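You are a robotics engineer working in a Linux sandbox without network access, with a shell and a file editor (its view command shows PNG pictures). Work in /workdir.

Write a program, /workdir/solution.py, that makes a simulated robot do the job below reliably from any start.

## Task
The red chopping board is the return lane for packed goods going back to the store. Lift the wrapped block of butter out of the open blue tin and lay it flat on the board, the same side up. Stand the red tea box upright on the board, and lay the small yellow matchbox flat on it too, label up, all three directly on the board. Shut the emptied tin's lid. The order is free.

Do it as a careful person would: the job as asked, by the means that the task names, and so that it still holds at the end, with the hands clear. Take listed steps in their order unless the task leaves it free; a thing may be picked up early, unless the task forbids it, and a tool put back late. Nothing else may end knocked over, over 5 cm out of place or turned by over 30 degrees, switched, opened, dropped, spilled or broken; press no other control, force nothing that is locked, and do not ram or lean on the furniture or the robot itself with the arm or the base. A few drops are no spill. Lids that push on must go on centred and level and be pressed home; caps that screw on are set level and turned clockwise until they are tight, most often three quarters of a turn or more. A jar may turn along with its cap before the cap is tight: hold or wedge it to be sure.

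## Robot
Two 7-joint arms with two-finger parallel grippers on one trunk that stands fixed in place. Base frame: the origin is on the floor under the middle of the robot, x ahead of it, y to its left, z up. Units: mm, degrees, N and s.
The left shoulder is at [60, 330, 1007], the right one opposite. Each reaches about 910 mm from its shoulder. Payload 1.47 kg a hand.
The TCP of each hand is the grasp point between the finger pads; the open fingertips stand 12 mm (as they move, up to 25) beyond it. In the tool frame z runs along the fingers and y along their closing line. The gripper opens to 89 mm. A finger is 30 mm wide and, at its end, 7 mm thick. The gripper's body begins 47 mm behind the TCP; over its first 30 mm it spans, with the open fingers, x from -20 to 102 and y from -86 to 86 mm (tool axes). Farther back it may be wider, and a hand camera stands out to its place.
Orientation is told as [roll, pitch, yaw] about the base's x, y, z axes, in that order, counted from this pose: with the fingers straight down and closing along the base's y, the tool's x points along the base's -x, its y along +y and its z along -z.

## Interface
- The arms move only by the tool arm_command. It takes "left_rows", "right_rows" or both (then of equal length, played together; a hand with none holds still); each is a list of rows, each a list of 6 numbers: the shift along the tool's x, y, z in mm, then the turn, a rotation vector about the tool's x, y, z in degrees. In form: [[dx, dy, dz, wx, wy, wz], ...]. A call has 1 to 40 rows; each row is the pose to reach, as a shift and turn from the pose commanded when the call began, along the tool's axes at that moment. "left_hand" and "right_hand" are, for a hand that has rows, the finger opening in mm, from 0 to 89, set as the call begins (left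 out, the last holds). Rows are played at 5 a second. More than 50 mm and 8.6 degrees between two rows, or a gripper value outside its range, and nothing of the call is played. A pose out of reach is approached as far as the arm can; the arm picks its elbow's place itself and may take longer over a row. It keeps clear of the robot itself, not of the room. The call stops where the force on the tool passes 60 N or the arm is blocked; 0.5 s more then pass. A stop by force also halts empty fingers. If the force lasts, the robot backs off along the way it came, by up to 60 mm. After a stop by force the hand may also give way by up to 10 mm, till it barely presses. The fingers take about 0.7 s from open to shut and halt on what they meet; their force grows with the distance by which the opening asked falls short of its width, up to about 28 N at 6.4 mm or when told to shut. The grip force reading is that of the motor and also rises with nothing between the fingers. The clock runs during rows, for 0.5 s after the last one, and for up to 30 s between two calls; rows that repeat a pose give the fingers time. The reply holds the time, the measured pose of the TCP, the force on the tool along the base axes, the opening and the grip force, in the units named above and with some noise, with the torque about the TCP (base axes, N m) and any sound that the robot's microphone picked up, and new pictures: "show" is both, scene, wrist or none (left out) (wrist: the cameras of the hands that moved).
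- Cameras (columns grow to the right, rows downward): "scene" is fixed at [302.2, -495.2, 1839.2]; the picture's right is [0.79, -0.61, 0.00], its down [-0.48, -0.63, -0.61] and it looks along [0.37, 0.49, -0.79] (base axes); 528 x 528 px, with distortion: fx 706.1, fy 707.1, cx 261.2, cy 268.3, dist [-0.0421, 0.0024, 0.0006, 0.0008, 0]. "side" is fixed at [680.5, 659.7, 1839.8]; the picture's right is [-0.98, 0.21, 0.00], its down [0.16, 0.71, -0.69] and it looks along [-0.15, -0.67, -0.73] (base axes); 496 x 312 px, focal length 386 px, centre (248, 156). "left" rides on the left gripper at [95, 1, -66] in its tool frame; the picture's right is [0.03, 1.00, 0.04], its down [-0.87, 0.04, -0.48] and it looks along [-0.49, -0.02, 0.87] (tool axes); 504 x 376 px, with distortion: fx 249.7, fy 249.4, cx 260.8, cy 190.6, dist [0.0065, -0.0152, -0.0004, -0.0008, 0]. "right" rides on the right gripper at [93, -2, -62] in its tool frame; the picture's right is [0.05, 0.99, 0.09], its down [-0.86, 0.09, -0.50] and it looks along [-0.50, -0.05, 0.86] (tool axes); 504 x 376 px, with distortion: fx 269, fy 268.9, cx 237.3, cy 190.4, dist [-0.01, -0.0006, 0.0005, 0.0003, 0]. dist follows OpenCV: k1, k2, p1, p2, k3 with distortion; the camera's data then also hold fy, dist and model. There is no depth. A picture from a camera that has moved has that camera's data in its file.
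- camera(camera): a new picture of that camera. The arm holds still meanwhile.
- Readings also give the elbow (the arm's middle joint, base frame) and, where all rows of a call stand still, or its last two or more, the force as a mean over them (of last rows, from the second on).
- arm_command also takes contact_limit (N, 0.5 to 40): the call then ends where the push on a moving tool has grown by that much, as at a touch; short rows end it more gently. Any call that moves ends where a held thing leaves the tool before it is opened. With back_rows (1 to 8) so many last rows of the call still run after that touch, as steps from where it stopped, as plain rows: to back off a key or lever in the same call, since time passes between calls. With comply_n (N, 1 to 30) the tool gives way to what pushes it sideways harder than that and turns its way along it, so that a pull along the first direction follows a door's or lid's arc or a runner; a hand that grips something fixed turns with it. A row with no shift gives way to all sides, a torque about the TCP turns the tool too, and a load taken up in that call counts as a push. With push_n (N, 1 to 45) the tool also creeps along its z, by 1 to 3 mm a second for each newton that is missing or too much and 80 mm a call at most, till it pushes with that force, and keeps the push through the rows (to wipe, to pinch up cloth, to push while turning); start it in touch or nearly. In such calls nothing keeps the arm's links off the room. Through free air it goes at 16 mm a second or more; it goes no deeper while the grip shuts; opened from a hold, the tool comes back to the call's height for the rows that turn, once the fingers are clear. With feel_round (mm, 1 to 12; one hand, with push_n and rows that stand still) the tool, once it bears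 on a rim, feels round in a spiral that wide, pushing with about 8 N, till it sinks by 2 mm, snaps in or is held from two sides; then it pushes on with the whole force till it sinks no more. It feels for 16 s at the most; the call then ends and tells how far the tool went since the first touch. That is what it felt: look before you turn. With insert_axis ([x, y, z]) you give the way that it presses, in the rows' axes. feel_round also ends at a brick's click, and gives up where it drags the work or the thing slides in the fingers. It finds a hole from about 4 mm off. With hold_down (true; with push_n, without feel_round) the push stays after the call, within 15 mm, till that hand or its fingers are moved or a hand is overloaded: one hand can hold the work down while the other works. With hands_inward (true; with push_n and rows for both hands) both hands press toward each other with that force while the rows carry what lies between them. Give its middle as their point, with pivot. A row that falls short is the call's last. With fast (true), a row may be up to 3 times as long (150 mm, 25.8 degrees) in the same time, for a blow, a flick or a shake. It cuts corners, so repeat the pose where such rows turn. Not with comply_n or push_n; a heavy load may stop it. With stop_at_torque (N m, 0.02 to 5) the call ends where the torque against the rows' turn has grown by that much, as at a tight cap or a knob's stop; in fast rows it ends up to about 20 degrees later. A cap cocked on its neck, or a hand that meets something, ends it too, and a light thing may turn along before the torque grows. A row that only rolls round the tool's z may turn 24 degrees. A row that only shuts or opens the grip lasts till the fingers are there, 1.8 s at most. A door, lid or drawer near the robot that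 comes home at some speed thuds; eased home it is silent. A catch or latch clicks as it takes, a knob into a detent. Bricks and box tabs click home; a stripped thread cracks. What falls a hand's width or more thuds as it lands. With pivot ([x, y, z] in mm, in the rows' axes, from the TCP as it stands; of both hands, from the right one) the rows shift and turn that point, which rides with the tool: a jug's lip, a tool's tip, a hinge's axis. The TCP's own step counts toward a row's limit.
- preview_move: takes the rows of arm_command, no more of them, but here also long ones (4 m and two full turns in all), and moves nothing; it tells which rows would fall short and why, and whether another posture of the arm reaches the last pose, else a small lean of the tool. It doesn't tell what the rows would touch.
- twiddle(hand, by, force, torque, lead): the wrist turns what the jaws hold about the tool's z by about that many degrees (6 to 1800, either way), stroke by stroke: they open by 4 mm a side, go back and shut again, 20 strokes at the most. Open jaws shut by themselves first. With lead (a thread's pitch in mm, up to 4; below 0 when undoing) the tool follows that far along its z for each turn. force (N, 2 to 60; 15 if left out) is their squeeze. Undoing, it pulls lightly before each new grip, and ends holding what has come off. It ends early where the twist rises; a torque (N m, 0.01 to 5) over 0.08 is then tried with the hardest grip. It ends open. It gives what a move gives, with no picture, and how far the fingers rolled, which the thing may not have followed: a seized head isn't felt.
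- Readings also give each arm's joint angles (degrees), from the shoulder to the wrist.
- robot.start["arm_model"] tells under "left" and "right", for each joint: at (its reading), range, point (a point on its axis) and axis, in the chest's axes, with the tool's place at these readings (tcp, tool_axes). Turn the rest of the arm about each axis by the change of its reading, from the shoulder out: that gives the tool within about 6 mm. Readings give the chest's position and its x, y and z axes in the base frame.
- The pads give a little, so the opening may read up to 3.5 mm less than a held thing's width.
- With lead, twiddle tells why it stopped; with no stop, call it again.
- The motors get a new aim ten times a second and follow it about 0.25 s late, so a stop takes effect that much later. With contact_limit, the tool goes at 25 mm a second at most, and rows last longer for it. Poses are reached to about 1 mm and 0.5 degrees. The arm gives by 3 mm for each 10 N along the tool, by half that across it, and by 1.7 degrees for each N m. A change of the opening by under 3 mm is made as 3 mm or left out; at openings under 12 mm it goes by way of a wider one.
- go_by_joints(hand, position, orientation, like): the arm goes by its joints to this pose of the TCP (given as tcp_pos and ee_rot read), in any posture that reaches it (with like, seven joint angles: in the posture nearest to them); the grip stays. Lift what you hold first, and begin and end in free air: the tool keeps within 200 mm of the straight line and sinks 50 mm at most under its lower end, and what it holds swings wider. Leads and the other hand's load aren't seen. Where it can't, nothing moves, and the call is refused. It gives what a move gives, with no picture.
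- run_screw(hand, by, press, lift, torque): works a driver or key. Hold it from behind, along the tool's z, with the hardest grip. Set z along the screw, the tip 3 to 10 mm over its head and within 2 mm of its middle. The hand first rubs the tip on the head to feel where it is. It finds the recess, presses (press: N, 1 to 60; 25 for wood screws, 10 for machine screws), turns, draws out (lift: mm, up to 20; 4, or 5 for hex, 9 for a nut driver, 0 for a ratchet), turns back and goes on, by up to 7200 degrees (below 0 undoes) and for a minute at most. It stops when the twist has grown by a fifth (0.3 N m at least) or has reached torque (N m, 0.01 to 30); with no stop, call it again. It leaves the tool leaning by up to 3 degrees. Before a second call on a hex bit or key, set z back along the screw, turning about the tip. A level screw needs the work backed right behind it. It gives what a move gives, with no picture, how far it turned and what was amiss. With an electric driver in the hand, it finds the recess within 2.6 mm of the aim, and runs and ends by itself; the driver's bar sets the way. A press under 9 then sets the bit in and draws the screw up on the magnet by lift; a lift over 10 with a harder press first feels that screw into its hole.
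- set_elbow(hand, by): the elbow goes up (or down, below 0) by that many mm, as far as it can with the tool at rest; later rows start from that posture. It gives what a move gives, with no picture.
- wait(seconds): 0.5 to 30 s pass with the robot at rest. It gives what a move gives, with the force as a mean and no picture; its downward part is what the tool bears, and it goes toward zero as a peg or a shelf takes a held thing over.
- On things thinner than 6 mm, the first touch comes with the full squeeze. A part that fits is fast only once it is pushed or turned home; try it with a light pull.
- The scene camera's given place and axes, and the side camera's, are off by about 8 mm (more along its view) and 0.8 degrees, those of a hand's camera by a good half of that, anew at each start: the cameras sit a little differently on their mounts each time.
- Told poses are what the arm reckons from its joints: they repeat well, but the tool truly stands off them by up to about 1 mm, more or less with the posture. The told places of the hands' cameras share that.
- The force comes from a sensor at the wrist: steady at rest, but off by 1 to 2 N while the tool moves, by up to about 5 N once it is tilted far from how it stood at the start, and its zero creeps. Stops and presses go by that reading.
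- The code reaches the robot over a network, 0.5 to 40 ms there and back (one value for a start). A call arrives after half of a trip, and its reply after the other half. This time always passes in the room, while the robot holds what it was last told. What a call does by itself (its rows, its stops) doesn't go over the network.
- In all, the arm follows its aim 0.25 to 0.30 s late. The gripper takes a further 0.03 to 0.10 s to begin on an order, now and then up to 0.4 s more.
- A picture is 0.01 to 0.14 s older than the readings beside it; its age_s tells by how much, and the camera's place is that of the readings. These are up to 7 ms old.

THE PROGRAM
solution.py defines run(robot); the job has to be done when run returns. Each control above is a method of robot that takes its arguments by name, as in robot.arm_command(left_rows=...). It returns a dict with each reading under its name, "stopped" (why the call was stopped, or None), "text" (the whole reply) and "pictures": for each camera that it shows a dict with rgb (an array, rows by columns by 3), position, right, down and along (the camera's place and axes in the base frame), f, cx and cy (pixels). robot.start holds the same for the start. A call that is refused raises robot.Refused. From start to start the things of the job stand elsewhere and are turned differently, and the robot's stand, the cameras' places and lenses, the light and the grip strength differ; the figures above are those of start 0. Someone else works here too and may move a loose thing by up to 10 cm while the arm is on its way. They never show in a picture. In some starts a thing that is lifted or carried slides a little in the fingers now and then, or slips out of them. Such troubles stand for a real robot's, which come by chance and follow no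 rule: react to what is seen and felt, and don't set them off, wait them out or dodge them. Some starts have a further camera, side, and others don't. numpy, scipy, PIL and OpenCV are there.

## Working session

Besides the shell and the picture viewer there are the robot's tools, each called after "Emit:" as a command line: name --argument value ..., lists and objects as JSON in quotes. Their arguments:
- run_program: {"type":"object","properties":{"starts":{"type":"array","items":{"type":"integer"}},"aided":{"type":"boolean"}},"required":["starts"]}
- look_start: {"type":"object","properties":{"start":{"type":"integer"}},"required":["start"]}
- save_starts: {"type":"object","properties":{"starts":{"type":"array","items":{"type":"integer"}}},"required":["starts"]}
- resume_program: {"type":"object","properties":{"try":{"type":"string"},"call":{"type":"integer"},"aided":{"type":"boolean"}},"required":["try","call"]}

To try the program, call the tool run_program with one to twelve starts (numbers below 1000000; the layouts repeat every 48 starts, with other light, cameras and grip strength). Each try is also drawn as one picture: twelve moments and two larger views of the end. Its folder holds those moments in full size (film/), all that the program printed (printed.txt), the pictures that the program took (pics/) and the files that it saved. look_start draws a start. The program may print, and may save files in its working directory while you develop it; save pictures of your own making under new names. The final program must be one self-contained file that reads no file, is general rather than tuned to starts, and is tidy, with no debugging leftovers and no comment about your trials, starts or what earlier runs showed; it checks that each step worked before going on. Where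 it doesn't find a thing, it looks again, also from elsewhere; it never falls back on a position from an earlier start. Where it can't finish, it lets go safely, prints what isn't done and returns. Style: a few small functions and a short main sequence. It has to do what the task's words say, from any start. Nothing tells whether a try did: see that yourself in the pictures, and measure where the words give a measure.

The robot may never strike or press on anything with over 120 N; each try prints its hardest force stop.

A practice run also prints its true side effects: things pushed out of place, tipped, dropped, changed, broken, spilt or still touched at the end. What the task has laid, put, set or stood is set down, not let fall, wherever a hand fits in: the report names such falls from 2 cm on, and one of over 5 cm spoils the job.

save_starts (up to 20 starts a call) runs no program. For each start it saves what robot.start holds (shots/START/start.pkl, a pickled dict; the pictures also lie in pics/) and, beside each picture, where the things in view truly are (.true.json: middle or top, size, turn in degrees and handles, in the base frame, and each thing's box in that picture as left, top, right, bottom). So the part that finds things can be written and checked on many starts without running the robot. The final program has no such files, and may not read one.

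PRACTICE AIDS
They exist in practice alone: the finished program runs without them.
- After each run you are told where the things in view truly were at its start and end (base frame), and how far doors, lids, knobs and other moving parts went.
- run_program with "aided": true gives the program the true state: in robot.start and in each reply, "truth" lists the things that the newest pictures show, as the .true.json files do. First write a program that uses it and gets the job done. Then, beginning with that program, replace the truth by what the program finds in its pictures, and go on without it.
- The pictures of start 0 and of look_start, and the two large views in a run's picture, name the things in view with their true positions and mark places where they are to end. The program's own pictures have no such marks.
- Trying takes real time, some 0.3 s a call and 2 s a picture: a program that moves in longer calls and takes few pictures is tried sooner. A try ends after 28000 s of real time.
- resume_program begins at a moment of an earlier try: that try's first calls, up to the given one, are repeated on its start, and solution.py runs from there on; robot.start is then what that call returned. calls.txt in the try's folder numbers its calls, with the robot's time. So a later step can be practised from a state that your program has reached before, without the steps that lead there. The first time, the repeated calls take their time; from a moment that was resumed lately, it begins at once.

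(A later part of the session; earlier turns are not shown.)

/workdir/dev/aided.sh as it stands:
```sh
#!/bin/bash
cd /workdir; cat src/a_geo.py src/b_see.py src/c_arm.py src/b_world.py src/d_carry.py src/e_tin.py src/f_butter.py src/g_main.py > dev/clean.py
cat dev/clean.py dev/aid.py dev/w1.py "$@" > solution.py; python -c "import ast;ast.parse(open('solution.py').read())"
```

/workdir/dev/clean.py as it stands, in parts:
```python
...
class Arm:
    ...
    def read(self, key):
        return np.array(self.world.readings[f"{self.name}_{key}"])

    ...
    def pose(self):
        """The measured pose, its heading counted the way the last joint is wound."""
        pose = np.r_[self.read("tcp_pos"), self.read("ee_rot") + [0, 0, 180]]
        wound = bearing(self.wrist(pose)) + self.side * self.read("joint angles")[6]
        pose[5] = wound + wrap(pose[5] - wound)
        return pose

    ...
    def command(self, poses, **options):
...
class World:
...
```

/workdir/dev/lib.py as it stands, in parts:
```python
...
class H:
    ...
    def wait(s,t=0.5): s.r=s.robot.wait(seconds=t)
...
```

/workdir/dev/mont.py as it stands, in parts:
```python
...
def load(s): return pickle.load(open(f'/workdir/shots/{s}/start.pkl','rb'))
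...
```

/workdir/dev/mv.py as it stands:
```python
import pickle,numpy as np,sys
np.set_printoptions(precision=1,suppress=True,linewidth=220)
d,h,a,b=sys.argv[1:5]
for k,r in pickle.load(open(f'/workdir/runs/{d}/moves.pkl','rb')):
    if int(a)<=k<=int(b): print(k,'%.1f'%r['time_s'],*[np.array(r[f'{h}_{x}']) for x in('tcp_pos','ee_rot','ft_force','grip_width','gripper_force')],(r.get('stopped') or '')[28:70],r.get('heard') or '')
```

```bash
cd /workdir && cat src/e_tin.py src/f_butter.py
```

```text
# ---------------------------------------------------------------- the tin

def tin_arm(world):
    arm = min(world.arms, key=lambda arm: np.linalg.norm(world.things["tin"].centre - arm.shoulder))
    arm.take_over()
    return arm


def inspect_tin(world, arm):
    """Looks straight down at the tin, and updates it, its lid and what lies in it."""
    for _ in range(3):
        tin = world.things["tin"]
        back, turn = grid(range(0, 100, 10), range(-45, 46, 15))
        position = tin.centre + 140 * UP - (55 + back[:, None]) * direction(tin.yaw + turn)
        ways = from_above(make_pose(position, 0, 34 + back / 4, tin.yaw + turn), 1)
        way = arm.best_way(ways, OPEN, world.obstacles(), 15, back + 3 * abs(turn))[2]
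        arm.travel(way[1], world.obstacles(), OPEN)
        views, full = [arm.look()], butter_in_tin(world)
        if world.locate("tin", views) < 25:
            if full:
                world.locate("butter", views)
            return world.things["tin"]
    raise Trouble("the tin does not stay in its place")


def note_tin_at(world, goal):
    """Notes that the tin has been moved, with its lid and what lies in it."""
    tin = world.things["tin"]
    for name in ["lid", "tin"] + ["butter"] * butter_in_tin(world):
        box = world.things[name]
        world.things[name] = replace(box, centre=goal.point(*tin.local(box.centre)), yaw=box.yaw + goal.yaw - tin.yaw)


def work_place(world, arm):
    """The tin's own place, or one before it, that is clear of the shelf and in reach of an upright hand."""
    home, turn = world.tin_home, np.array([0, -15, 15, -30, 30])
    length = max(np.linalg.norm((home.centre - arm.shoulder)[:2]) - 605,
                 75 - world.things["shelf"].distance(home.centre + 600 * UP))
    places = replace(home, centre=home.centre - length * direction(home.yaw + turn), yaw=home.yaw + 0 * turn)
    space = room(places, world.obstacles("counter", "tin", "lid", "butter"))
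    return home if length < 20 else places.pick(np.argmin(abs(turn) / 3 - 5 * np.minimum(space, 15)))


def drag_tin(world, arm, goal):
    """Pinches a side wall and slides the tin to the goal."""
    tin = world.things["tin"]
    if room(goal, world.obstacles("counter", "tin", "lid", "butter")) < 0:
        raise Trouble("there is no room before the tin")
    side, x, pitch = grid((-1, 1), (-25, -10, 5), (25, 35, 45))
    pinch = make_pose(tin.point(x, side * (tin.size[1] - WALL) / 2, tin.size[2] / 2 - 3), 0, pitch, tin.yaw)
    there = clearance(carried(pinch, tin, goal), hand_shape(30), world.obstacles("tin", "lid", "butter"))
    cost = abs(x + 10) / 5 - np.minimum(there, 15)
    way = arm.best_way(from_above(pinch, 55), 30, world.obstacles(), 4, cost)[2]
    arm.travel(way[0], world.obstacles(), 30)
    if arm.feel(way[1]) > 4:
        raise Trouble("the hand did not get over the tin's wall")
    arm.grip(0)
    arm.move(carried(arm.pose, tin, goal), speed=8)
    note_tin_at(world, goal)
    arm.grip(30)
    arm.rise(55)


def leaning(tin, side, points, leans, opening):
    """Poses of a hand that leans over the tin with its fingertips round the points, but beside the lid's tab."""
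    return tips_at(points + 35 * side * direction(tin.yaw + 90), leans * side, 0, tin.yaw + 90 * side, opening)


def sweep_lid(world, arm, angles, radii, heights):
    """Leads the outer fingertip along the lid's arc."""
    tin, ways = world.things["tin"], []
    for side in (1, -1):
        poses = leaning(tin, side, lid_point(tin, *np.array([angles, radii, heights])), 35, 60)
        poses = shifted(poses, -30 * side * tool_axes(poses)[..., 1])
        ways.append([backed(poses[0], 50), *poses])
    turns = abs(wrap(np.array(ways)[:, 0, 5] - arm.pose[5]))
    way = arm.best_way(np.array(ways), 60, world.obstacles("tin", "lid", "butter"), 10, turns / 5)[2]
    arm.travel(way[0], world.obstacles(), 60)
    if arm.feel(way[1]) > 5:
        raise Trouble("the hand met the edge of the lid")
    arm.move(*way[2:], speed=8)
    world.things["lid"] = lid_box(tin, angles[-1])


def open_lid(world, arm):
    sweep_lid(world, arm, (min(world.things["lid"].pitch, 88), 103), (105, 105), (-25, -10))
    arm.move(backed(arm.pose, 50))


def fold_way(tin, angle, side, lean, halt, goal):
    """The hand takes the lid's edge between its fingers, tilts it to the halt, lines up with it and leads it on."""
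    keys = np.array([(angle, lean), (halt, lean + angle - halt), (halt, 90 - halt), (55, 35)])
    angles, leans = (np.interp(np.arange(10) / 3, range(4), values) for values in keys.T)
    cos, sin, _ = direction(angles + leans - 90).T
    poses = leaning(tin, side, lid_point(tin, angles, 132 - 16 / cos - 16 * cos, 16 * sin - 2), leans, 40)
    return [backed(poses[0], 60), *poses, carried(poses[-1], tin, goal)]


def fold_lid(world, arm):
    """Shuts the lid half way and slides the tin home by it. A mere push might slide the empty tin away."""
    tin, angle = world.things["tin"], world.things["lid"].pitch
    options = list(product((1, -1), (20, 25, 30), np.minimum((65, 70, 75, 80), angle), (world.tin_home or tin, tin)))
    costs = np.array([abs(lean - 25) + abs(halt - 70) + 99 * (goal is tin) for _, lean, halt, goal in options])
    ways = np.array([fold_way(tin, angle, *option) for option in options])
    _, index, way = arm.best_way(ways, 75, world.obstacles("tin", "lid", "butter"), 15, costs)
    _, lean, _, goal = options[index]
    arm.travel(way[0], world.obstacles(), 75)
    if arm.feel(way[1]) > 5:
        raise Trouble("the hand met the edge of the lid")
    cos, sin, _ = direction(abs(angle + lean - 90))
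    arm.grip(round((32 * sin + 7) / cos) + 6)
    for pose in way[2:8]:
        arm.command(steps([arm.pose, pose], 5))
    arm.grip(0)
    if not 1 < arm.read("grip_width") < 14:
        raise Trouble("the fingers did not close on the lid")
    arm.move(*way[8:], speed=8)
    world.things["lid"] = lid_box(tin, 55)
    note_tin_at(world, goal)
    arm.grip(60)


def press_lid(world, arm):
    """Swings the lid down and presses it, harder each time, until its catch clicks."""
    angles, world.clicked = np.linspace(world.things["lid"].pitch, 0, 6), False
    sweep_lid(world, arm, angles, 118 - angles / 12, 10 + angles / 5)
    above = shifted(arm.pose, 60 * UP)
    for force in (12, 25, 40):
        arm.feel(shifted(above, -120 * UP), limit=force)
        if world.clicked:
            break
    arm.move(above, speed=15)


def shut_lid(world):
    arm = tin_arm(world)
    for _ in range(3):
        tin = inspect_tin(world, arm)
        if world.things["lid"].pitch > 65:
            if tin.offset(place := work_place(world, arm)) > 25:
                drag_tin(world, arm, place)
                inspect_tin(world, arm)
            fold_lid(world, arm)
        press_lid(world, arm)
        inspect_tin(world, arm)
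        if world.things["lid"].pitch < (10 if world.clicked else 2):
            world.lid_limit = 0
            return
    raise Trouble("the lid does not stay shut")


def push_tin_back(world):
    """Pushes the tin back to where it stood, with both fingers on its front."""
    arm = tin_arm(world)
    for _ in range(3):
        tin, home = inspect_tin(world, arm), world.tin_home
        if home is None or np.linalg.norm(tin.centre - home.centre) < 25:
            return
        pitch = np.array([35, 25, 15])
        touch = tips_at(tin.point(-tin.size[0] / 2 - 13, 0, -10), 0, pitch, tin.yaw, OPEN)
        before = shifted(touch, -15 * direction(tin.yaw))
        ways = np.stack([shifted(before, 90 * UP), before, touch, carried(touch, tin, home)], 1)
        way = arm.best_way(ways, OPEN, world.obstacles("tin", "lid", "butter"), 5, -pitch)[2]
        arm.travel(way[0], world.obstacles())
        if arm.feel(way[1]) > 5:
            raise Trouble("the hand met something before the tin")
        arm.move(*way[2:], speed=6)
        note_tin_at(world, home)
        arm.move(backed(arm.pose, 60))
    raise Trouble("the tin did not go back to its place")


# ---------------------------------------------------------------- the butter in the tin
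# The hand fits round the butter only when it lies along a diagonal of the tin,
# so a fingertip first pushes it there. A place of the butter is (x, y, turn in radians) in the
# axes of the tin, and points in those axes are complex numbers.

BUTTER, INSIDE = np.divide(SIZES["butter"][:2], 2), np.divide(SIZES["tin"][:2], 2) - WALL
SHIFTS = np.arange(-66, 67)
DIPS = [(46, 6.8), (-46, 6.8), (0, 6.8), (0, 14)]  # finger and depth
TIP_FRICTION, WALL_FRICTION, GYRATION = 0.2, 0.4, 54


def butter_in_tin(world):
    return bool(abs(world.things["tin"].local(world.things["butter"].centre))[:2].max() < 70)


def round_butter(world):
    """The obstacles round the butter. The lid counts as thick, so that no part of the hand gets behind it."""
    lid = world.things["lid"]
    return world.obstacles("butter") + [replace(lid, centre=lid.point(-6, 0, 46), size=np.add(lid.size, [12, 0, 96]))]


def awkwardness(places):
    """Below 0.5 where the fingers get round the butter with ease."""
    askew = abs(wrap(np.degrees(places[..., 2]), 180)) - 38
    return np.hypot(np.hypot(places[..., 0], places[..., 1]) / 32, askew / 13)


def depths(places, points):
    """The points in the axes of the butter, and how deep they lie under its ends and its sides."""
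    local = (points - (places[..., :1] + 1j * places[..., 1:2])) * np.exp(-1j * places[..., 2:])
    return local, BUTTER[0] - abs(local.real), BUTTER[1] - abs(local.imag)


def shove(lever, normal, depth, drag, friction):
    """How the butter gives way to a contact that reaches that deep into it and drags along it."""
    lever, depth, drag = lever / normal / GYRATION, depth.clip(0), (drag / normal).imag
    a, b = -lever.imag, lever.real
    rub = ((1 + a * a) * drag - a * b * depth) / np.maximum((1 + b * b) * depth - a * b * drag, 1e-6)
    rub = rub.clip(-friction, friction)
    push = depth / np.maximum(1 + a * (a + b * rub), 0.5)
    shift = push * (1 + 1j * rub) * normal
    return np.stack([shift.real, shift.imag, push * (a + b * rub) / GYRATION], -1)


def slide(places, points, step):
    """Where the butter gets to after a small step of the fingertip's points, and how far it is jammed."""
    each, moved = np.arange(len(places)), np.zeros_like(places)
    for _ in range(3):
        now = places + moved
        local, end, side = depths(now, points)
        deepest, turn = (each, np.minimum(end, side).argmax(1)), np.exp(1j * now[:, 2])
        local, end, side = local[deepest], end[deepest], side[deepest]
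        normal = -np.where(end < side, np.copysign(1, local.real), 1j * np.copysign(1, local.imag))
        contacts = [(local * turn, normal * turn, np.minimum(end, side), step, TIP_FRICTION)]
        for axis, unit in enumerate((1, 1j)):
            out = np.copysign(1, now[:, axis]) * unit
            corner = (np.copysign(BUTTER[0], (out / turn).real) + 1j * np.copysign(BUTTER[1], (out / turn).imag)) * turn
            contacts.append((corner, -out, abs(now[:, axis]) + (corner / out).real - INSIDE[axis], 0, WALL_FRICTION))
        for lever, normal, depth, drag, friction in contacts:
            moved += shove(lever, normal, depth, drag - moved[:, 0] - 1j * (moved[:, 1] + moved[:, 2] * lever), friction)
    return places + moved, np.minimum(end, side)


def roll_out(places, tips, count=16):
    """The places along strokes, given by the fingertip's points at both ends, up to any jam."""
    step, found, free = (tips[:, 1] - tips[:, 0]) / count, [places], np.ones(len(places), bool)
    for number in range(1, count + 1):
        places, jam = slide(found[-1], tips[:, 0] + number * step, step[:, 0])
        free &= jam < 1.2
        found.append(np.where(free[:, None], places, found[-1]))
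    return np.stack(found[1:], 1)


def dip(finger, depth, roll, heading):
    """Dips a finger below the butter's top in the middle of the tin. Returns the hand's pose, points round the
    dipped part, and which of the SHIFTS along x and along y keep the hand off the walls and the open lid.

    A finger is given as the opening with the sign of its side, or as 0 for both, shut.
    """
    pose, shape = make_pose(0 * UP, roll, 0, heading), hand_shape(abs(finger))
    points, own = shape @ tool_axes(pose).T, shape[:, 1] * finger >= 0
    lowest = points[own, 2].min()
    pose[:3] = np.r_[-points[own & (shape[:, 2] > 22), :2].mean(0), abs(roll) / 8 - depth - lowest]
    points += pose[:3]
    wet = points[own & (points[:, 2] < 0.8)] @ [1, 1j, 0]
    corners = wet[(wet[:, None] * np.exp(-1j * np.radians(heading + np.arange(45, 360, 90)))).real.argmax(0)]
    outline = np.r_[corners, (corners + np.roll(corners, 1)) / 2]
    height = points[:, 2] - (SIZES["tin"][2] - FLOOR - SIZES["butter"][2])
    free = np.array([abs(abs(np.unique(points[height < 3, axis].round()) + SHIFTS[:, None]) - wall).min(1) > 4.6
                     for axis, wall in enumerate(INSIDE + WALL / 2)])
    free[0] &= SHIFTS + (points[:, 0] - 0.15 * height.clip(0, 130))[height > 0].max() < INSIDE[0] - 1
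    return pose, outline, free


@lru_cache(None)
def strokes():
    """Many strokes that keep off the tin: the opening, and at both ends the pose and the dipped part's outline."""
    found = []
    for (finger, depth), heading in product(DIPS, range(0, 360, 10)):
        poses, outlines, free = map(np.array, zip(*(dip(finger, depth, roll, heading) for roll in range(-28, 29, 7))))
        rolls = rng.integers(len(poses), size=(1500, 2))
        rolls = rolls[free.any(2).all(1)[rolls].all(1)]
        wishes = rng.uniform(-1, 1, (len(rolls), 2, 2)) * [[66], [45]]
        spots = (abs(wishes.cumsum(1)[..., None] - SHIFTS) + 999 * ~free[rolls]).argmin(-1)
        roll, x, y = np.int32(np.linspace(*np.dstack([rolls, spots]).swapaxes(0, 1), 9).round()).T
        shifts = SHIFTS[spots] @ [1, 1j]
        other = shifts[:, 0] + 1j * finger * np.exp(1j * np.radians(heading))  # an idle finger stays outside
        usable = (free[roll, 0, x] & free[roll, 1, y]).all(1) & (abs(abs(np.diff(shifts)[:, 0]) - 40) < 28)
        usable &= (finger == 0) | (abs(other.real) > INSIDE[0]) | (abs(other.imag) > INSIDE[1])
        found.append((np.full(usable.sum(), abs(finger)), (poses[rolls] + SHIFTS[spots] @ np.eye(6)[:2])[usable],
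                      (outlines[rolls] + shifts[..., None])[usable]))
    return [np.concatenate(part) for part in zip(*found)]


def plan_push(place, tips):
    """The stroke, and the share of it, that begins the best series of up to four pushes."""
    places, costs, firsts, best = place[None], np.zeros(1), None, (np.inf, None)
    for _ in range(4):
        state, stroke = rng.integers((len(places), len(tips)), size=(200000, 2)).T
        gap = -np.minimum(*depths(places[state], tips[stroke, 0])[1:]).max(1)
        state, stroke = np.unique(np.c_[state, stroke][(gap > 3.5) & (gap < 18)], axis=0).T
        ends = roll_out(places[state], tips[stroke])
        push, step = np.nonzero(abs((ends - places[state, None]) / [4, 4, 0.07]).max(-1) > 1)
        if len(push) == 0:
            break
        firsts = np.c_[stroke[push], (step + 1) / ends.shape[1]] if firsts is None else firsts[state[push]]
        places = ends[push, step]
        costs = costs[state[push]] + 0.2 + 0.08 * awkwardness(places)
        order = np.argsort(costs + awkwardness(places).clip(0.45), kind="stable")
        best = min(best, (costs[order[0]] + 2 * max(awkwardness(places[order[0]]), 0.45), tuple(firsts[order[0]])))
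        if best[0] < costs.min() + 1.3:
            break
        distinct = order[np.sort(np.unique(np.round(places[order] / [5, 5, 0.1]), axis=0, return_index=True)[1])[:100]]
        places, costs, firsts = places[distinct], costs[distinct], firsts[distinct]
    if best[1] is None:
        raise Trouble("no finger gets down beside the butter")
    return int(best[1][0]), best[1][1]


def choose_push(world, arm, blocked):
    """The opening and the way for the next push. It does not begin near any of the blocked poses."""
    tin, butter = world.things["tin"], world.things["butter"]
    openings, ends, tips = strokes()
    ends = arm.unwound(carried(ends, Box((tin.centre[2] - butter.top) * UP, 0, tin.size), tin))
    usable = arm.slack(np.concatenate([ends, shifted(ends, 85 * UP)], 1)).min(1) > 3
    for pose in blocked:
        usable &= (abs(ends[:, 0] - pose) > [4, 4, 4, 5, 5, 15]).any(1)
    usable[usable] = is_clear(ends[usable], hand_shape(46)[::20], world.obstacles("tin", "lid", "butter"), 15)
    index, share = plan_push(np.r_[tin.local(butter.centre)[:2], np.radians(butter.yaw - tin.yaw)], tips[usable])
    start, end = ends[usable][index]
    return int(openings[usable][index]), np.linspace(start, start + share * (end - start), 10)


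def push_butter(world, arm, opening, way):
    """Dips a finger beside the butter and pushes it. Returns whether the finger got down."""
    if clearance(way[0], hand_shape(opening), [world.things["butter"]]) < 1:
        return False
    arm.travel(shifted(way[0], UP * 85), world.obstacles(), opening)
    down = arm.feel(way[0]) < 3.5
    if down:
        way = shifted(way, (arm.pose[2] - way[0, 2] + 0.5) * bool(world.readings["stopped"]) * UP)
        arm.move(*way[1:], speed=4)
        arm.move(way[-2])
    arm.rise(85)
    return down


def butter_ways(world, arm, opening, margin):
    """Yields ways on which the fingers go down round the butter and swing it to the middle of the tin.

    The knuckles stay near the middle all along, so at first the hand leans toward the butter.
    """
    tin, butter, obstacles = world.things["tin"], world.things["butter"], round_butter(world)
    along, depth, twist, x, y = grid(range(-9, 10, 3), (10, 12, 15, 19), (0, -2, 2), range(-6, 7, 3), range(-6, 7, 3))
    heading = tin.yaw + 180 + wrap(butter.yaw - tin.yaw, 180) + twist
    tips = butter.point(along, 0, butter.size[2] / 2 - depth)
    lean = (tips - tin.point(x, y)) @ [1, 1j, 0] / np.exp(1j * np.radians(heading))
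    roll, pitch, swing = np.degrees(-lean.imag / 75), np.degrees(lean.real / 75), lean.imag[:, None] * direction(heading - 90)
    ways = from_above(tips_at(tips, roll, pitch, heading, opening), 105)
    held = Box(butter.centre + swing, heading, butter.size)
    fits = (inset(held, tin) > WALL - 2) & (depth > 4 + abs(lean.imag) * opening / 150)
    cost = abs(along) + abs(twist) + np.hypot(x, y) / 2 - depth / 2
    for _, index, way in arm.clear_ways(ways[fits], opening, obstacles + [butter], margin, cost[fits]):
        upright = tips_at((tips + swing)[fits][index], 0, *way[1, 4:], opening)
        if arm.slack(upright) > 0 and clearance(upright, hand_shape(opening), obstacles) > margin:
            yield *way, upright


def reach_round_butter(world, arm):
    """Brings the fingers round the butter. Returns whether there was room for that."""
    for margin, opening in product((4.5, 3), (68, 64)):
        for above, round_it, upright in butter_ways(world, arm, opening, margin):
            arm.travel(above, world.obstacles(), opening)
            if arm.feel(round_it) > 4:
                raise Trouble("the hand met something on its way to the butter")
            arm.move(upright, speed=4)
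            return True
    return False


def lift_butter(world):
    """Makes room round the butter and lifts it out of the tin. Returns the arm and the pose of its hold."""
    arm, opened, blocked = tin_arm(world), False, []
    for _ in range(25):
        tin = inspect_tin(world, arm)
        world.tin_home = world.tin_home or tin
        if tin.offset(place := work_place(world, arm)) > (45 if place is world.tin_home else 25):
            drag_tin(world, arm, place)
        elif not opened or world.things["lid"].pitch < 93:
            open_lid(world, arm)
            opened = True
        elif reach_round_butter(world, arm):
            world.butter_lifted = True
            return arm, lift(world, arm, "butter", tin.size[2] + 15)
        else:
            opening, way = choose_push(world, arm, blocked)
            if not push_butter(world, arm, opening, way):
                blocked.append(way[0])
    raise Trouble("the fingers find no room round the butter")
```

```bash
cd /workdir && ls runs | tail -30; python dev/mv.py 063_start73 left 40 64; echo; python dev/mv.py 063_start64 left 24 44; python dev/mv.py 063_start64 right 24 44; cat dev/w1.py dev/aid.py
```

```text
052_start61
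052_start62
052_start63
053_start51
054_start51
055_start52
056_start57
057_start61
058_start51
059_start51
060_start35
060_start48
060_start51
060_start52
060_start55
060_start57
061_start48
062_start51
063_start64
063_start65
063_start68
063_start69
063_start70
063_start71
063_start72
063_start73
063_start75
063_start77
063_start81
063_start82
40 96.1 [ 585.3  254.7 1088.2] [ 0.1 45.  91.9] [ 0.3 -2.1  1.3] 88.8 0.1  
42 97.0 [ 584.2  254.5 1086.9] [ 0.2 45.  92.1] [ 0.2 -1.8  1.5] 88.8 0.1  
43 101.8 [ 588.1  183.8 1014.5] [-0.3 45.  92.1] [ 0.  -1.8  1.3] 88.8 0.0  
45 104.7 [ 587.7  183.4 1014.5] [ 0.1 45.  92.3] [ 0.6 -1.8  1.3] 66.0 0.0 : the held thing left the tool; the comman crack
46 105.9 [ 587.8  183.5 1014.6] [ 0.1 45.  92.3] [ 0.2 -2.   1.3] 66.0 0.1  
47 107.1 [ 587.8  183.5 1014.6] [ 0.1 45.  92.3] [ 0.1 -1.9  1.3] 66.0 0.0  
48 108.9 [ 587.8  183.5 1014.6] [ 0.1 45.  92.3] [ 0.2 -1.9  1.4] 75.9 0.1  
49 110.8 [ 587.9  183.6 1014.7] [ 0.  45.  92.3] [ 0.7 -1.9  1.7] 64.5 0.3  
50 112.0 [ 587.9  183.6 1014.7] [ 0.  45.  92.3] [ 0.9 -1.9  2. ] 64.5 1.0  
51 113.3 [ 587.9  183.6 1014.7] [ 0.  45.  92.3] [ 0.6 -1.9  1.8] 64.5 0.8  
52 115.0 [ 587.8  183.5 1014.6] [ 0.  45.  92.3] [ 0.2 -1.9  1.5] 76.5 0.0  
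53 116.8 [ 588.   182.9 1014.1] [ 0.  45.  92.3] [ 0.1 -1.9  1.4] 63.6 0.1 : the held thing left the tool; the comman 
54 118.0 [ 588.1  183.  1014.3] [-0.1 45.  92.2] [ 0.3 -2.1  1.3] 63.6 0.1  
55 119.2 [ 588.1  183.  1014.3] [-0.1 45.  92.3] [ 0.2 -2.1  1.3] 63.6 0.0  
56 121.0 [ 588.1  183.  1014.3] [-0.1 45.  92.3] [ 0.  -1.9  1.4] 76.5 0.0  
57 122.8 [ 588.1  183.  1014.3] [-0.1 45.  92.3] [ 0.3 -2.   1.5] 62.4 0.1  
58 124.0 [ 588.1  183.  1014.3] [-0.1 45.  92.3] [ 0.2 -1.7  1.7] 62.4 0.1  
59 125.2 [ 588.1  183.  1014.3] [-0.1 45.  92.3] [ 0.3 -2.   1.2] 62.4 0.0  
60 127.0 [ 588.1  183.  1014.3] [-0.1 45.  92.3] [ 0.5 -2.1  1.3] 77.7 0.1  
61 128.4 [ 588.   183.2 1065.4] [-0.1 44.9 92.3] [ 0.  -2.1  1.3] 77.7 0.1  
62 131.5 [ 431.1  350.4 1239.6] [  0.   45.1 164.9] [-1.1 -1.   0.6] 77.1 0.0  
63 133.3 [ 431.   350.4 1239.7] [  0.   45.1 164.8] [-1.1 -0.7  0.7] 88.8 0.0  

24 60.6 [697.9 142.4 998.4] [   0.1   34.9 -177.6] [-0.5  0.2 -1.6] 88.7 0.0  
25 71.9 [ 528.8  -77.6 1092.7] [-0.4 30.  86.1] [ 0.8  0.  -0.6] 88.7 0.1  
27 73.2 [ 531.2  -75.6 1094. ] [ 0.2 30.1 87. ] [ 0.6  0.1 -0.7] 88.7 0.1  
28 77.9 [ 529.  -126.  1004.9] [ 0.2 30.1 86.9] [ 0.6 -0.4 -0.5] 88.7 0.0  
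30 80.5 [ 529.  -125.2 1005.2] [ 0.2 30.1 87. ] [0.6 0.2 0. ] 67.2 5.7  
31 81.7 [ 529.  -125.2 1005.2] [ 0.2 30.1 87. ] [0.5 0.1 0. ] 67.2 5.8  
32 82.9 [ 529.  -125.3 1005.2] [ 0.2 30.1 87. ] [ 0.5 -0.1  0.4] 67.2 5.6  
33 84.7 [ 529.3 -125.4 1004.4] [ 0.2 30.1 87. ] [ 0.7 -0.3 -0.4] 76.0 0.0  
34 87.1 [ 528.7 -125.1 1003.8] [ 0.1 29.9 86.9] [ 0.5 -0.4 -0.9] 63.6 0.2 : the held thing left the tool; the comman crack
35 88.3 [ 528.7 -125.1 1003.8] [ 0.  29.9 86.9] [ 0.7 -0.2 -0.6] 63.6 0.1  
36 89.5 [ 528.7 -125.1 1003.8] [ 0.  29.9 86.8] [ 0.7 -0.1 -0.6] 63.6 0.1  
37 91.3 [ 528.7 -125.1 1003.8] [ 0.  29.9 86.8] [ 0.9 -0.4 -0.8] 75.7 0.0  
38 93.0 [ 528.7 -125.1 1003.8] [ 0.  29.9 86.8] [ 0.8 -0.2 -0.5] 62.4 0.1  
39 94.2 [ 528.7 -125.1 1003.8] [ 0.  29.9 86.8] [ 0.6 -0.3 -0.6] 62.4 0.0  
40 95.5 [ 528.7 -125.1 1003.8] [ 0.  29.9 86.8] [ 0.5 -0.3 -0.6] 62.4 0.1  
41 97.2 [ 528.7 -125.1 1003.8] [ 0.  29.9 86.8] [ 0.7 -0.1 -0.5] 75.7 0.1  
42 99.0 [ 528.7 -125.1 1003.8] [ 0.  30.  86.9] [ 0.8 -0.1 -0.7] 62.4 0.1  
43 100.2 [ 528.7 -125.1 1003.8] [ 0.  29.9 86.8] [ 0.5 -0.3 -0.4] 62.4 0.0  
44 101.4 [ 528.7 -125.1 1003.8] [ 0.  29.9 86.8] [ 0.5 -0.1 -0.7] 62.4 0.0  
24 60.6 [ 430.6 -349.5 1240.8] [   0.1   44.9 -164.7] [-0.6  1.2 -0.2] 88.7 0.1  
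25 71.9 [ 430.5 -349.4 1240.8] [   0.2   44.9 -164.7] [-0.9  1.7 -0.3] 88.7 0.0  
27 73.2 [ 430.6 -349.6 1240.8] [   0.1   44.9 -164.7] [-0.9  1.6 -0.3] 88.7 0.1  
28 77.9 [ 430.6 -349.6 1240.8] [   0.1   44.9 -164.7] [-0.6  1.1 -0.5] 88.7 0.1  
30 80.5 [ 430.6 -349.5 1240.8] [   0.1   44.9 -164.7] [-0.8  1.3 -0.4] 88.7 0.1  
31 81.7 [ 430.6 -349.5 1240.8] [   0.1   44.9 -164.7] [-0.9  1.3 -0.1] 88.7 0.0  
32 82.9 [ 430.6 -349.5 1240.8] [   0.1   44.9 -164.7] [-0.7  1.2 -0.4] 88.7 0.0  
33 84.7 [ 430.6 -349.6 1240.8] [   0.1   44.9 -164.7] [-1.2  1.1 -0.4] 88.7 0.1  
34 87.1 [ 430.7 -349.6 1240.8] [   0.1   44.9 -164.7] [-0.9  1.2 -0.2] 88.7 0.1 : the held thing left the tool; the comman crack
35 88.3 [ 430.6 -349.6 1240.8] [   0.1   44.9 -164.7] [-0.9  1.3 -0.5] 88.7 0.0  
36 89.5 [ 430.6 -349.6 1240.8] [   0.1   44.9 -164.7] [-1.   1.3 -0.3] 88.7 0.0  
37 91.3 [ 430.6 -349.6 1240.8] [   0.1   44.9 -164.7] [-0.8  1.4 -0.3] 88.7 0.1  
38 93.0 [ 430.6 -349.6 1240.8] [   0.1   44.9 -164.7] [-1.   1.3 -0.4] 88.7 0.1  
39 94.2 [ 430.6 -349.5 1240.8] [   0.1   44.9 -164.7] [-0.9  1.  -0.2] 88.7 0.1  
40 95.5 [ 430.6 -349.6 1240.8] [   0.1   44.9 -164.7] [-0.8  1.3 -0.3] 88.7 0.2  
41 97.2 [ 430.6 -349.5 1240.8] [   0.1   44.9 -164.7] [-0.8  1.2 -0.2] 88.7 0.0  
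42 99.0 [ 430.6 -349.5 1240.8] [   0.1   44.9 -164.7] [-1.   1.  -0.1] 88.7 0.0  
43 100.2 [ 430.6 -349.6 1240.8] [   0.1   44.9 -164.7] [-0.7  1.6 -0.2] 88.7 0.0  
44 101.4 [ 430.6 -349.6 1240.8] [   0.1   44.9 -164.7] [-0.8  1.  -0.2] 88.7 0.2  

# ---- logging of the vision against the truth
LOG=open('trace.txt','w')
def say(*a): print(*a,file=LOG,flush=True)
_loc=World.locate
def _locate(s,name,views):
    try: d=_loc(s,name,views)
    except Trouble: say('   see %s FAILED %.2f'%(name,_last[0])); raise
    b=s.things[name]; t=s.robot.box(name) if s.robot.K else None; o='   see %s #%d s%.2f moved %.0f'%(name,len(s.robot.log)-1,_last[0],d)
    if t is not None:
        e=np.linalg.norm((b.centre-t.centre)[:2]); o+=' err %s %.1f'%(b.centre-t.centre,wrap(b.yaw-t.yaw,180))
        if name=='tin': o+=' lid %.0f/%.0f'%(s.things['lid'].pitch,s.robot.box('lid').pitch)
        if e>8 or abs(wrap(b.yaw-t.yaw,180))>8: o+=' BAD'
    if name=='butter' and butter_in_tin(s): o+=' rel %s %.0f'%(s.things['tin'].local(b.centre)[:2],wrap(b.yaw-s.things['tin'].yaw,180))
    say(o); return d
World.locate=_locate
_con=consensus; _last=[0]
def consensus(*a):
    r=_con(*a); _last[0]=r[1]; return r
_fc=find_cup
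def find_cup(w,v):
    r=_fc(w,v); say('   cup',r and r.centre,'%.2f'%getattr(w,'cupvotes',0)); return r
def _tr(f):
    def g(*a,**k):
        if a[0].robot.n>MAXCALLS: raise SystemExit('too long')
        r=f(*a,**k)
        if f.__name__!='reach_round_butter' or r: say(f.__name__+('_x' if f.__name__=='push_butter' and not r else ''),*[x.name if isinstance(x,Arm) else x for x in a if isinstance(x,(str,Arm))],'t=%.0f call %d'%(a[0].readings['time_s'],a[0].robot.n))
        return r
    g.__name__=f.__name__; return g
for _n in 'touch_board pick_up put_down drag_tin open_lid push_butter reach_round_butter fold_lid lift_butter shut_lid push_tin_back clear_hands'.split():
    if _n in globals(): globals()[_n]=_tr(globals()[_n])
_co=close_on
def close_on(w,arm,name):
    try: return _co(w,arm,name)
    finally: say('   grip',name,arm.opening,arm.read('grip_width'),arm.read('gripper_force'))
MAXCALLS=600
_run=run
def run(robot):
    spy=Spy(robot)
    try: _run(spy)
    finally: pickle.dump(spy.log,open('log.pkl','wb')); pickle.dump(spy.moves,open('moves.pkl','wb')); print('t=%.0f calls %d'%(spy.last['time_s'],spy.n))

# ======== practice aid: truth instead of vision, logging
import pickle
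np.set_printoptions(precision=1,suppress=True,linewidth=200)
class Spy:
    def __init__(s,robot): s.r=robot; s.start=robot.start; s.Refused=robot.Refused; s.K={}; s.log=[]; s.moves=[]; s.n=0; s.last=robot.start; s.note(robot.start,'start')
    def note(s,r,n):
        for t in r.get('truth',[]) or []: s.K[t['name']]=t
        for c,p in (r.get('pictures') or {}).items(): s.log.append((n,c,dict(p,rgb=cv2.imencode('.jpg',np.array(p['rgb']),[1,98,cv2.IMWRITE_JPEG_SAMPLING_FACTOR,cv2.IMWRITE_JPEG_SAMPLING_FACTOR_444])[1]),r.get('truth'),dict(s.K),{k:v for k,v in s.last.items() if k.startswith(('left_','right_'))}))
        if r.get('heard'): say('   heard',r['heard'])
    def __getattr__(s,n):
        def f(**kw):
            r=getattr(s.r,n)(**kw); s.n+=1; s.note(r,n)
            if 'left_tcp_pos' in r: s.last=r; s.moves.append((s.n,{k:v for k,v in r.items() if k not in('pictures','text','truth')}))
            return r
        return f
    def fresh(s):
        for c in ('scene','side','right','left'):
            tr=s.r.camera(camera=c).get('truth',[]) or []
            for t in tr: s.K[t['name']]=t
            if {'butter','pantry tin lid'}<={t['name'] for t in tr}: return
        print('stale')
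    def box(s,name):
        if name in('tin','lid'):
            L=s.K['pantry tin lid']; yaw=float(bearing(np.array(L['axis']))-90); tin=Box(np.array(L['pivot'])-65*direction(yaw)-52*UP,yaw,SIZES['tin'],name="tin")
            return tin if name=='tin' else lid_box(tin,L['now'])
        t=s.K.get({'board':'chopping board','cup':'mate cup'}.get(name,name))
        if t is None: return None
        return Box(np.array(t['centre'],float),wrap(t['yaw'],180),SIZES[name])
    def rel(s,tag=''):
        tin,b=s.box('tin'),s.box('butter')
        print(tag,'butter',tin.local(b.centre)[:2],'%.0f'%wrap(b.yaw-tin.yaw,180),'tin',tin.centre[:2],'%.0f'%tin.yaw,'lid %.0f'%s.box('lid').pitch)
```

```bash
cd /workdir && cat > dev/tg.py <<'E'
import pickle,glob,numpy as np,os
for f in sorted(glob.glob('runs/0*/moves.pkl')):
    try: M=pickle.load(open(f,'rb'))
    except Exception as e: continue
    out=[]
    for h in('left','right'):
        prev=89;last=None
        for k,r in M:
            w,g=r[h+'_grip_width'],r[h+'_gripper_force']
            if abs(w-prev)>0.45 and 61<w<72 and prev>w and (g>1 or (r['stopped'] and 'held' in r['stopped'])):
                out.append('%d:%.0f>%.1f/%.1f%s%s'%(k,prev,w,g,'!' if r['stopped'] else '','C' if 'crack' in str(r.get('heard')) else ''))
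            prev=w
    if out: print(f.split('/')[1],*out)
E
python dev/tg.py
```

```text
031_start19 28:71>69.2/7.5
031_start2 62:71>70.0/9.6Traceback (most recent call last):
  File "/workdir/dev/tg.py", line 9, in <module>
    w,g=r[h+'_grip_width'],r[h+'_gripper_force']
        ~^^^^^^^^^^^^^^^^^
KeyError: 'left_grip_width'
```

```bash
cd /workdir && sed -i "s/            w,g=r\[h+'_grip_width'\],r\[h+'_gripper_force'\]/            if h+'_grip_width' not in r: continue\n            w,g=r[h+'_grip_width'],r[h+'_gripper_force']/" dev/tg.py && python dev/tg.py 2>&1 | cut -c1-220
```

```text
031_start19 28:71>69.2/7.5
031_start2 62:71>70.0/9.6
042_start11 28:71>68.7/7.5 296:76>61.2/23.7
042_start2 29:71>70.0/10.1
042_start31 29:71>68.9/3.6 31:69>68.3/5.4
042_start35 30:71>68.8/9.7
050_start11 38:72>68.7/8.8 168:82>63.6/24.8 209:76>62.0/16.0 250:70>61.2/16.3 291:70>61.2/14.1 363:70>61.2/14.2
050_start19 32:72>69.2/7.3
050_start2 55:72>69.6/8.2
050_start28 33:72>68.4/4.1 41:72>68.0/5.6
050_start31 32:72>68.9/2.9 40:72>68.3/5.0
050_start35 35:72>68.8/9.2
051_start11 30:72>68.7/8.5
051_start18 33:72>69.6/8.2
051_start19 40:72>69.6/7.4
051_start26 32:72>70.0/7.2
051_start5 30:72>69.1/4.9
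051_start8 32:72>69.3/5.2 36:69>68.7/5.4
052_start48 30:72>69.2/5.5 34:69>66.0/0.0! 64:72>69.2/5.5
052_start49 32:72>68.9/4.6 38:72>68.3/7.2
052_start51 33:72>69.5/9.5 37:70>67.5/0.0!
052_start52 35:72>68.6/5.2 39:69>65.5/0.1! 66:72>68.6/5.1
052_start54 36:72>69.6/6.8
052_start55 34:72>68.8/5.3 40:72>68.5/6.7
052_start57 33:72>68.8/4.8
052_start58 32:72>69.7/5.8
052_start60 30:72>69.2/5.8
052_start61 30:72>69.6/6.7
052_start62 38:72>70.0/7.0
052_start63 32:72>69.2/5.6
060_start35 29:89>68.8/11.2
060_start48 27:89>68.8/10.2
060_start51 37:89>69.5/12.3
060_start52 32:89>67.9/7.6 36:76>65.9/7.9 40:66>63.6/0.0! 65:89>66.7/2.5 69:76>65.9/8.1
060_start55 31:89>68.5/7.0 35:76>67.0/10.0 38:67>66.2/9.3
060_start57 38:89>68.4/7.4 42:76>67.6/11.3
063_start64 30:89>67.2/5.7 34:76>63.6/0.2!C
063_start65 47:89>68.8/9.4
063_start68 48:89>68.5/7.1 52:76>66.8/8.6
063_start69 67:89>68.8/8.6
063_start70 47:89>69.2/7.9
063_start71 50:89>70.1/7.6 55:70>69.6/7.5!
063_start72 27:89>69.2/10.3
063_start73 45:89>66.0/0.0!C 53:76>63.6/0.1!
063_start75 47:89>69.2/8.4
063_start77 46:89>69.6/9.5 29:89>69.6/9.2
063_start81 30:89>69.4/8.2
063_start82 31:89>68.5/6.1 35:76>66.8/7.5
```

```bash
cd /workdir && cat > dev/x9.py <<'E'
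def _run(robot):
    w=World(robot); arm=min(w.arms,key=lambda a:a.pose[2]); p0=arm.pose
    def go(o,n=5,poses=None,**k):
        arm.opening=o; arm.command(np.array([p0]*n if poses is None else poses),**{arm.name+'_hand':o},**k); return ('!' if w.readings['stopped'] else '')+str(w.readings.get('heard') or '')
    def test(start,o,N=10,**k):
        out=[]
        for i in range(N):
            go(start,3)
            s=go(o,**k); a=arm.read('gripper_force'); w.readings=robot.wait(seconds=1.5); b=arm.read('gripper_force'); s+=str(w.readings.get('heard') or '')
            out.append('%s%s%.1f/%.1f'%(s,'(%.0f)'%a if abs(a-b)>1.5 else '',arm.read('grip_width'),b))
            if 'crack' in s: break
        print(start,o,*out,flush=True)
        return 'crack' in s
    for a in PLAN:
        if test(*a): break
    go(89)
PLAN=[(73,o,4) for o in (69,68,67,66,65,64,63,62,61,60)]
E
dev/aided.sh dev/x9.py; sed -n 40,47p runs/063_start73/calls.txt | cut -c1-150; sed -n 26,32p runs/063_start64/calls.txt | cut -c1-150
```

```text
40 96.1 s arm_command
41 96.1 s camera
42 97.0 s arm_command
43 101.8 s arm_command
44 101.8 s camera
45 104.7 s arm_command
46 105.9 s wait
47 107.1 s wait
26 71.9 s camera
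27 73.2 s arm_command
28 77.9 s arm_command
29 77.9 s camera
30 80.5 s arm_command
31 81.7 s wait
32 82.9 s wait
```

Emit:
resume_program --try "063_start73" --call 43 --aided true

```text
start 73: the program ran to its end; ended at 128 s after 16 calls; force stops 0; side effects: tea box broken; picture: runs/064_start73/film.png
truly, at the start (base frame, mm): butter middle [706.0, -290.0, 923.0], turned 117.0 degrees; chopping board middle [788.0, -11.0, 907.0], turned 163.0 degrees; tea box middle [587.0, 175.0, 961.0], turned -88.0 degrees; matchbox middle [728.0, 238.0, 909.0], turned -178.0 degrees; pantry tin lid middle [784.0, -318.0, 1066.0], turned to 104.3 degrees (shut 0.0, open 105.0)
truly, at the end (base frame, mm): 
truly, parts that move: pantry tin lid turns from 0 (shut) to 105 (open) degrees: 104.3 at the start, 104.3 to 104.3 on the way, 104.3 at the end; gas cooker oven knob turns from 0 (shut) to 210 (open) degrees: 0 at the start, 0 to 0 on the way, 0 at the end
73 69 69.6/1.0 69.3/1.8 69.6/0.3 69.6/1.5
73 68 !crack68.4/0.0
t=128 calls 16
```

Emit:
resume_program --try "063_start64" --call 28 --aided true

```text
start 64: the program ran to its end; ended at 160 s after 52 calls; force stops 0; side effects: tea box broken; picture: runs/065_start64/film.png
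truly, at the start (base frame, mm): butter middle [725.0, -187.0, 920.0], turned -29.0 degrees; chopping board middle [774.0, 144.0, 904.0], turned -178.0 degrees; tea box middle [528.0, -131.0, 958.0], turned -94.0 degrees; matchbox middle [482.0, 338.0, 906.0], turned -144.0 degrees; pantry tin lid middle [788.0, -173.0, 1065.0], turned to 81.9 degrees (shut 0.0, open 105.0)
truly, at the end (base frame, mm): butter middle [725.0, -187.0, 920.0], turned -29.0 degrees; chopping board middle [775.0, 144.0, 904.0], turned -178.0 degrees; tea box middle [529.0, -135.0, 958.0], turned -93.0 degrees; matchbox middle [482.0, 338.0, 906.0], turned -144.0 degrees; pantry tin lid middle [788.0, -173.0, 1065.0], turned to 81.9 degrees (shut 0.0, open 105.0); pantry tin middle [730.0, -173.0, 948.0], turned -91.0 degrees; biscuit pack middle [645.0, -206.0, 607.0], turned -97.0 degrees
truly, parts that move: pantry tin lid turns from 0 (shut) to 105 (open) degrees: 81.9 at the start, 81.9 to 81.9 on the way, 81.9 at the end; matchbox tray slides from 0 (shut) to 38 (open) mm: 0 at the start, 0 to 0 on the way, 0 at the end
73 69 !69.2/0.0 69.2/0.1 69.2/0.1 69.2/0.0
73 68 68.0/0.0 68.0/0.0 68.0/0.0 68.0/0.0
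73 67 67.2/0.0 67.2/0.0 67.2/0.0 67.2/0.1
73 66 66.5/0.8 66.5/0.0 66.5/0.0 66.5/0.1
73 65 !crack64.8/0.0
t=160 calls 52
```

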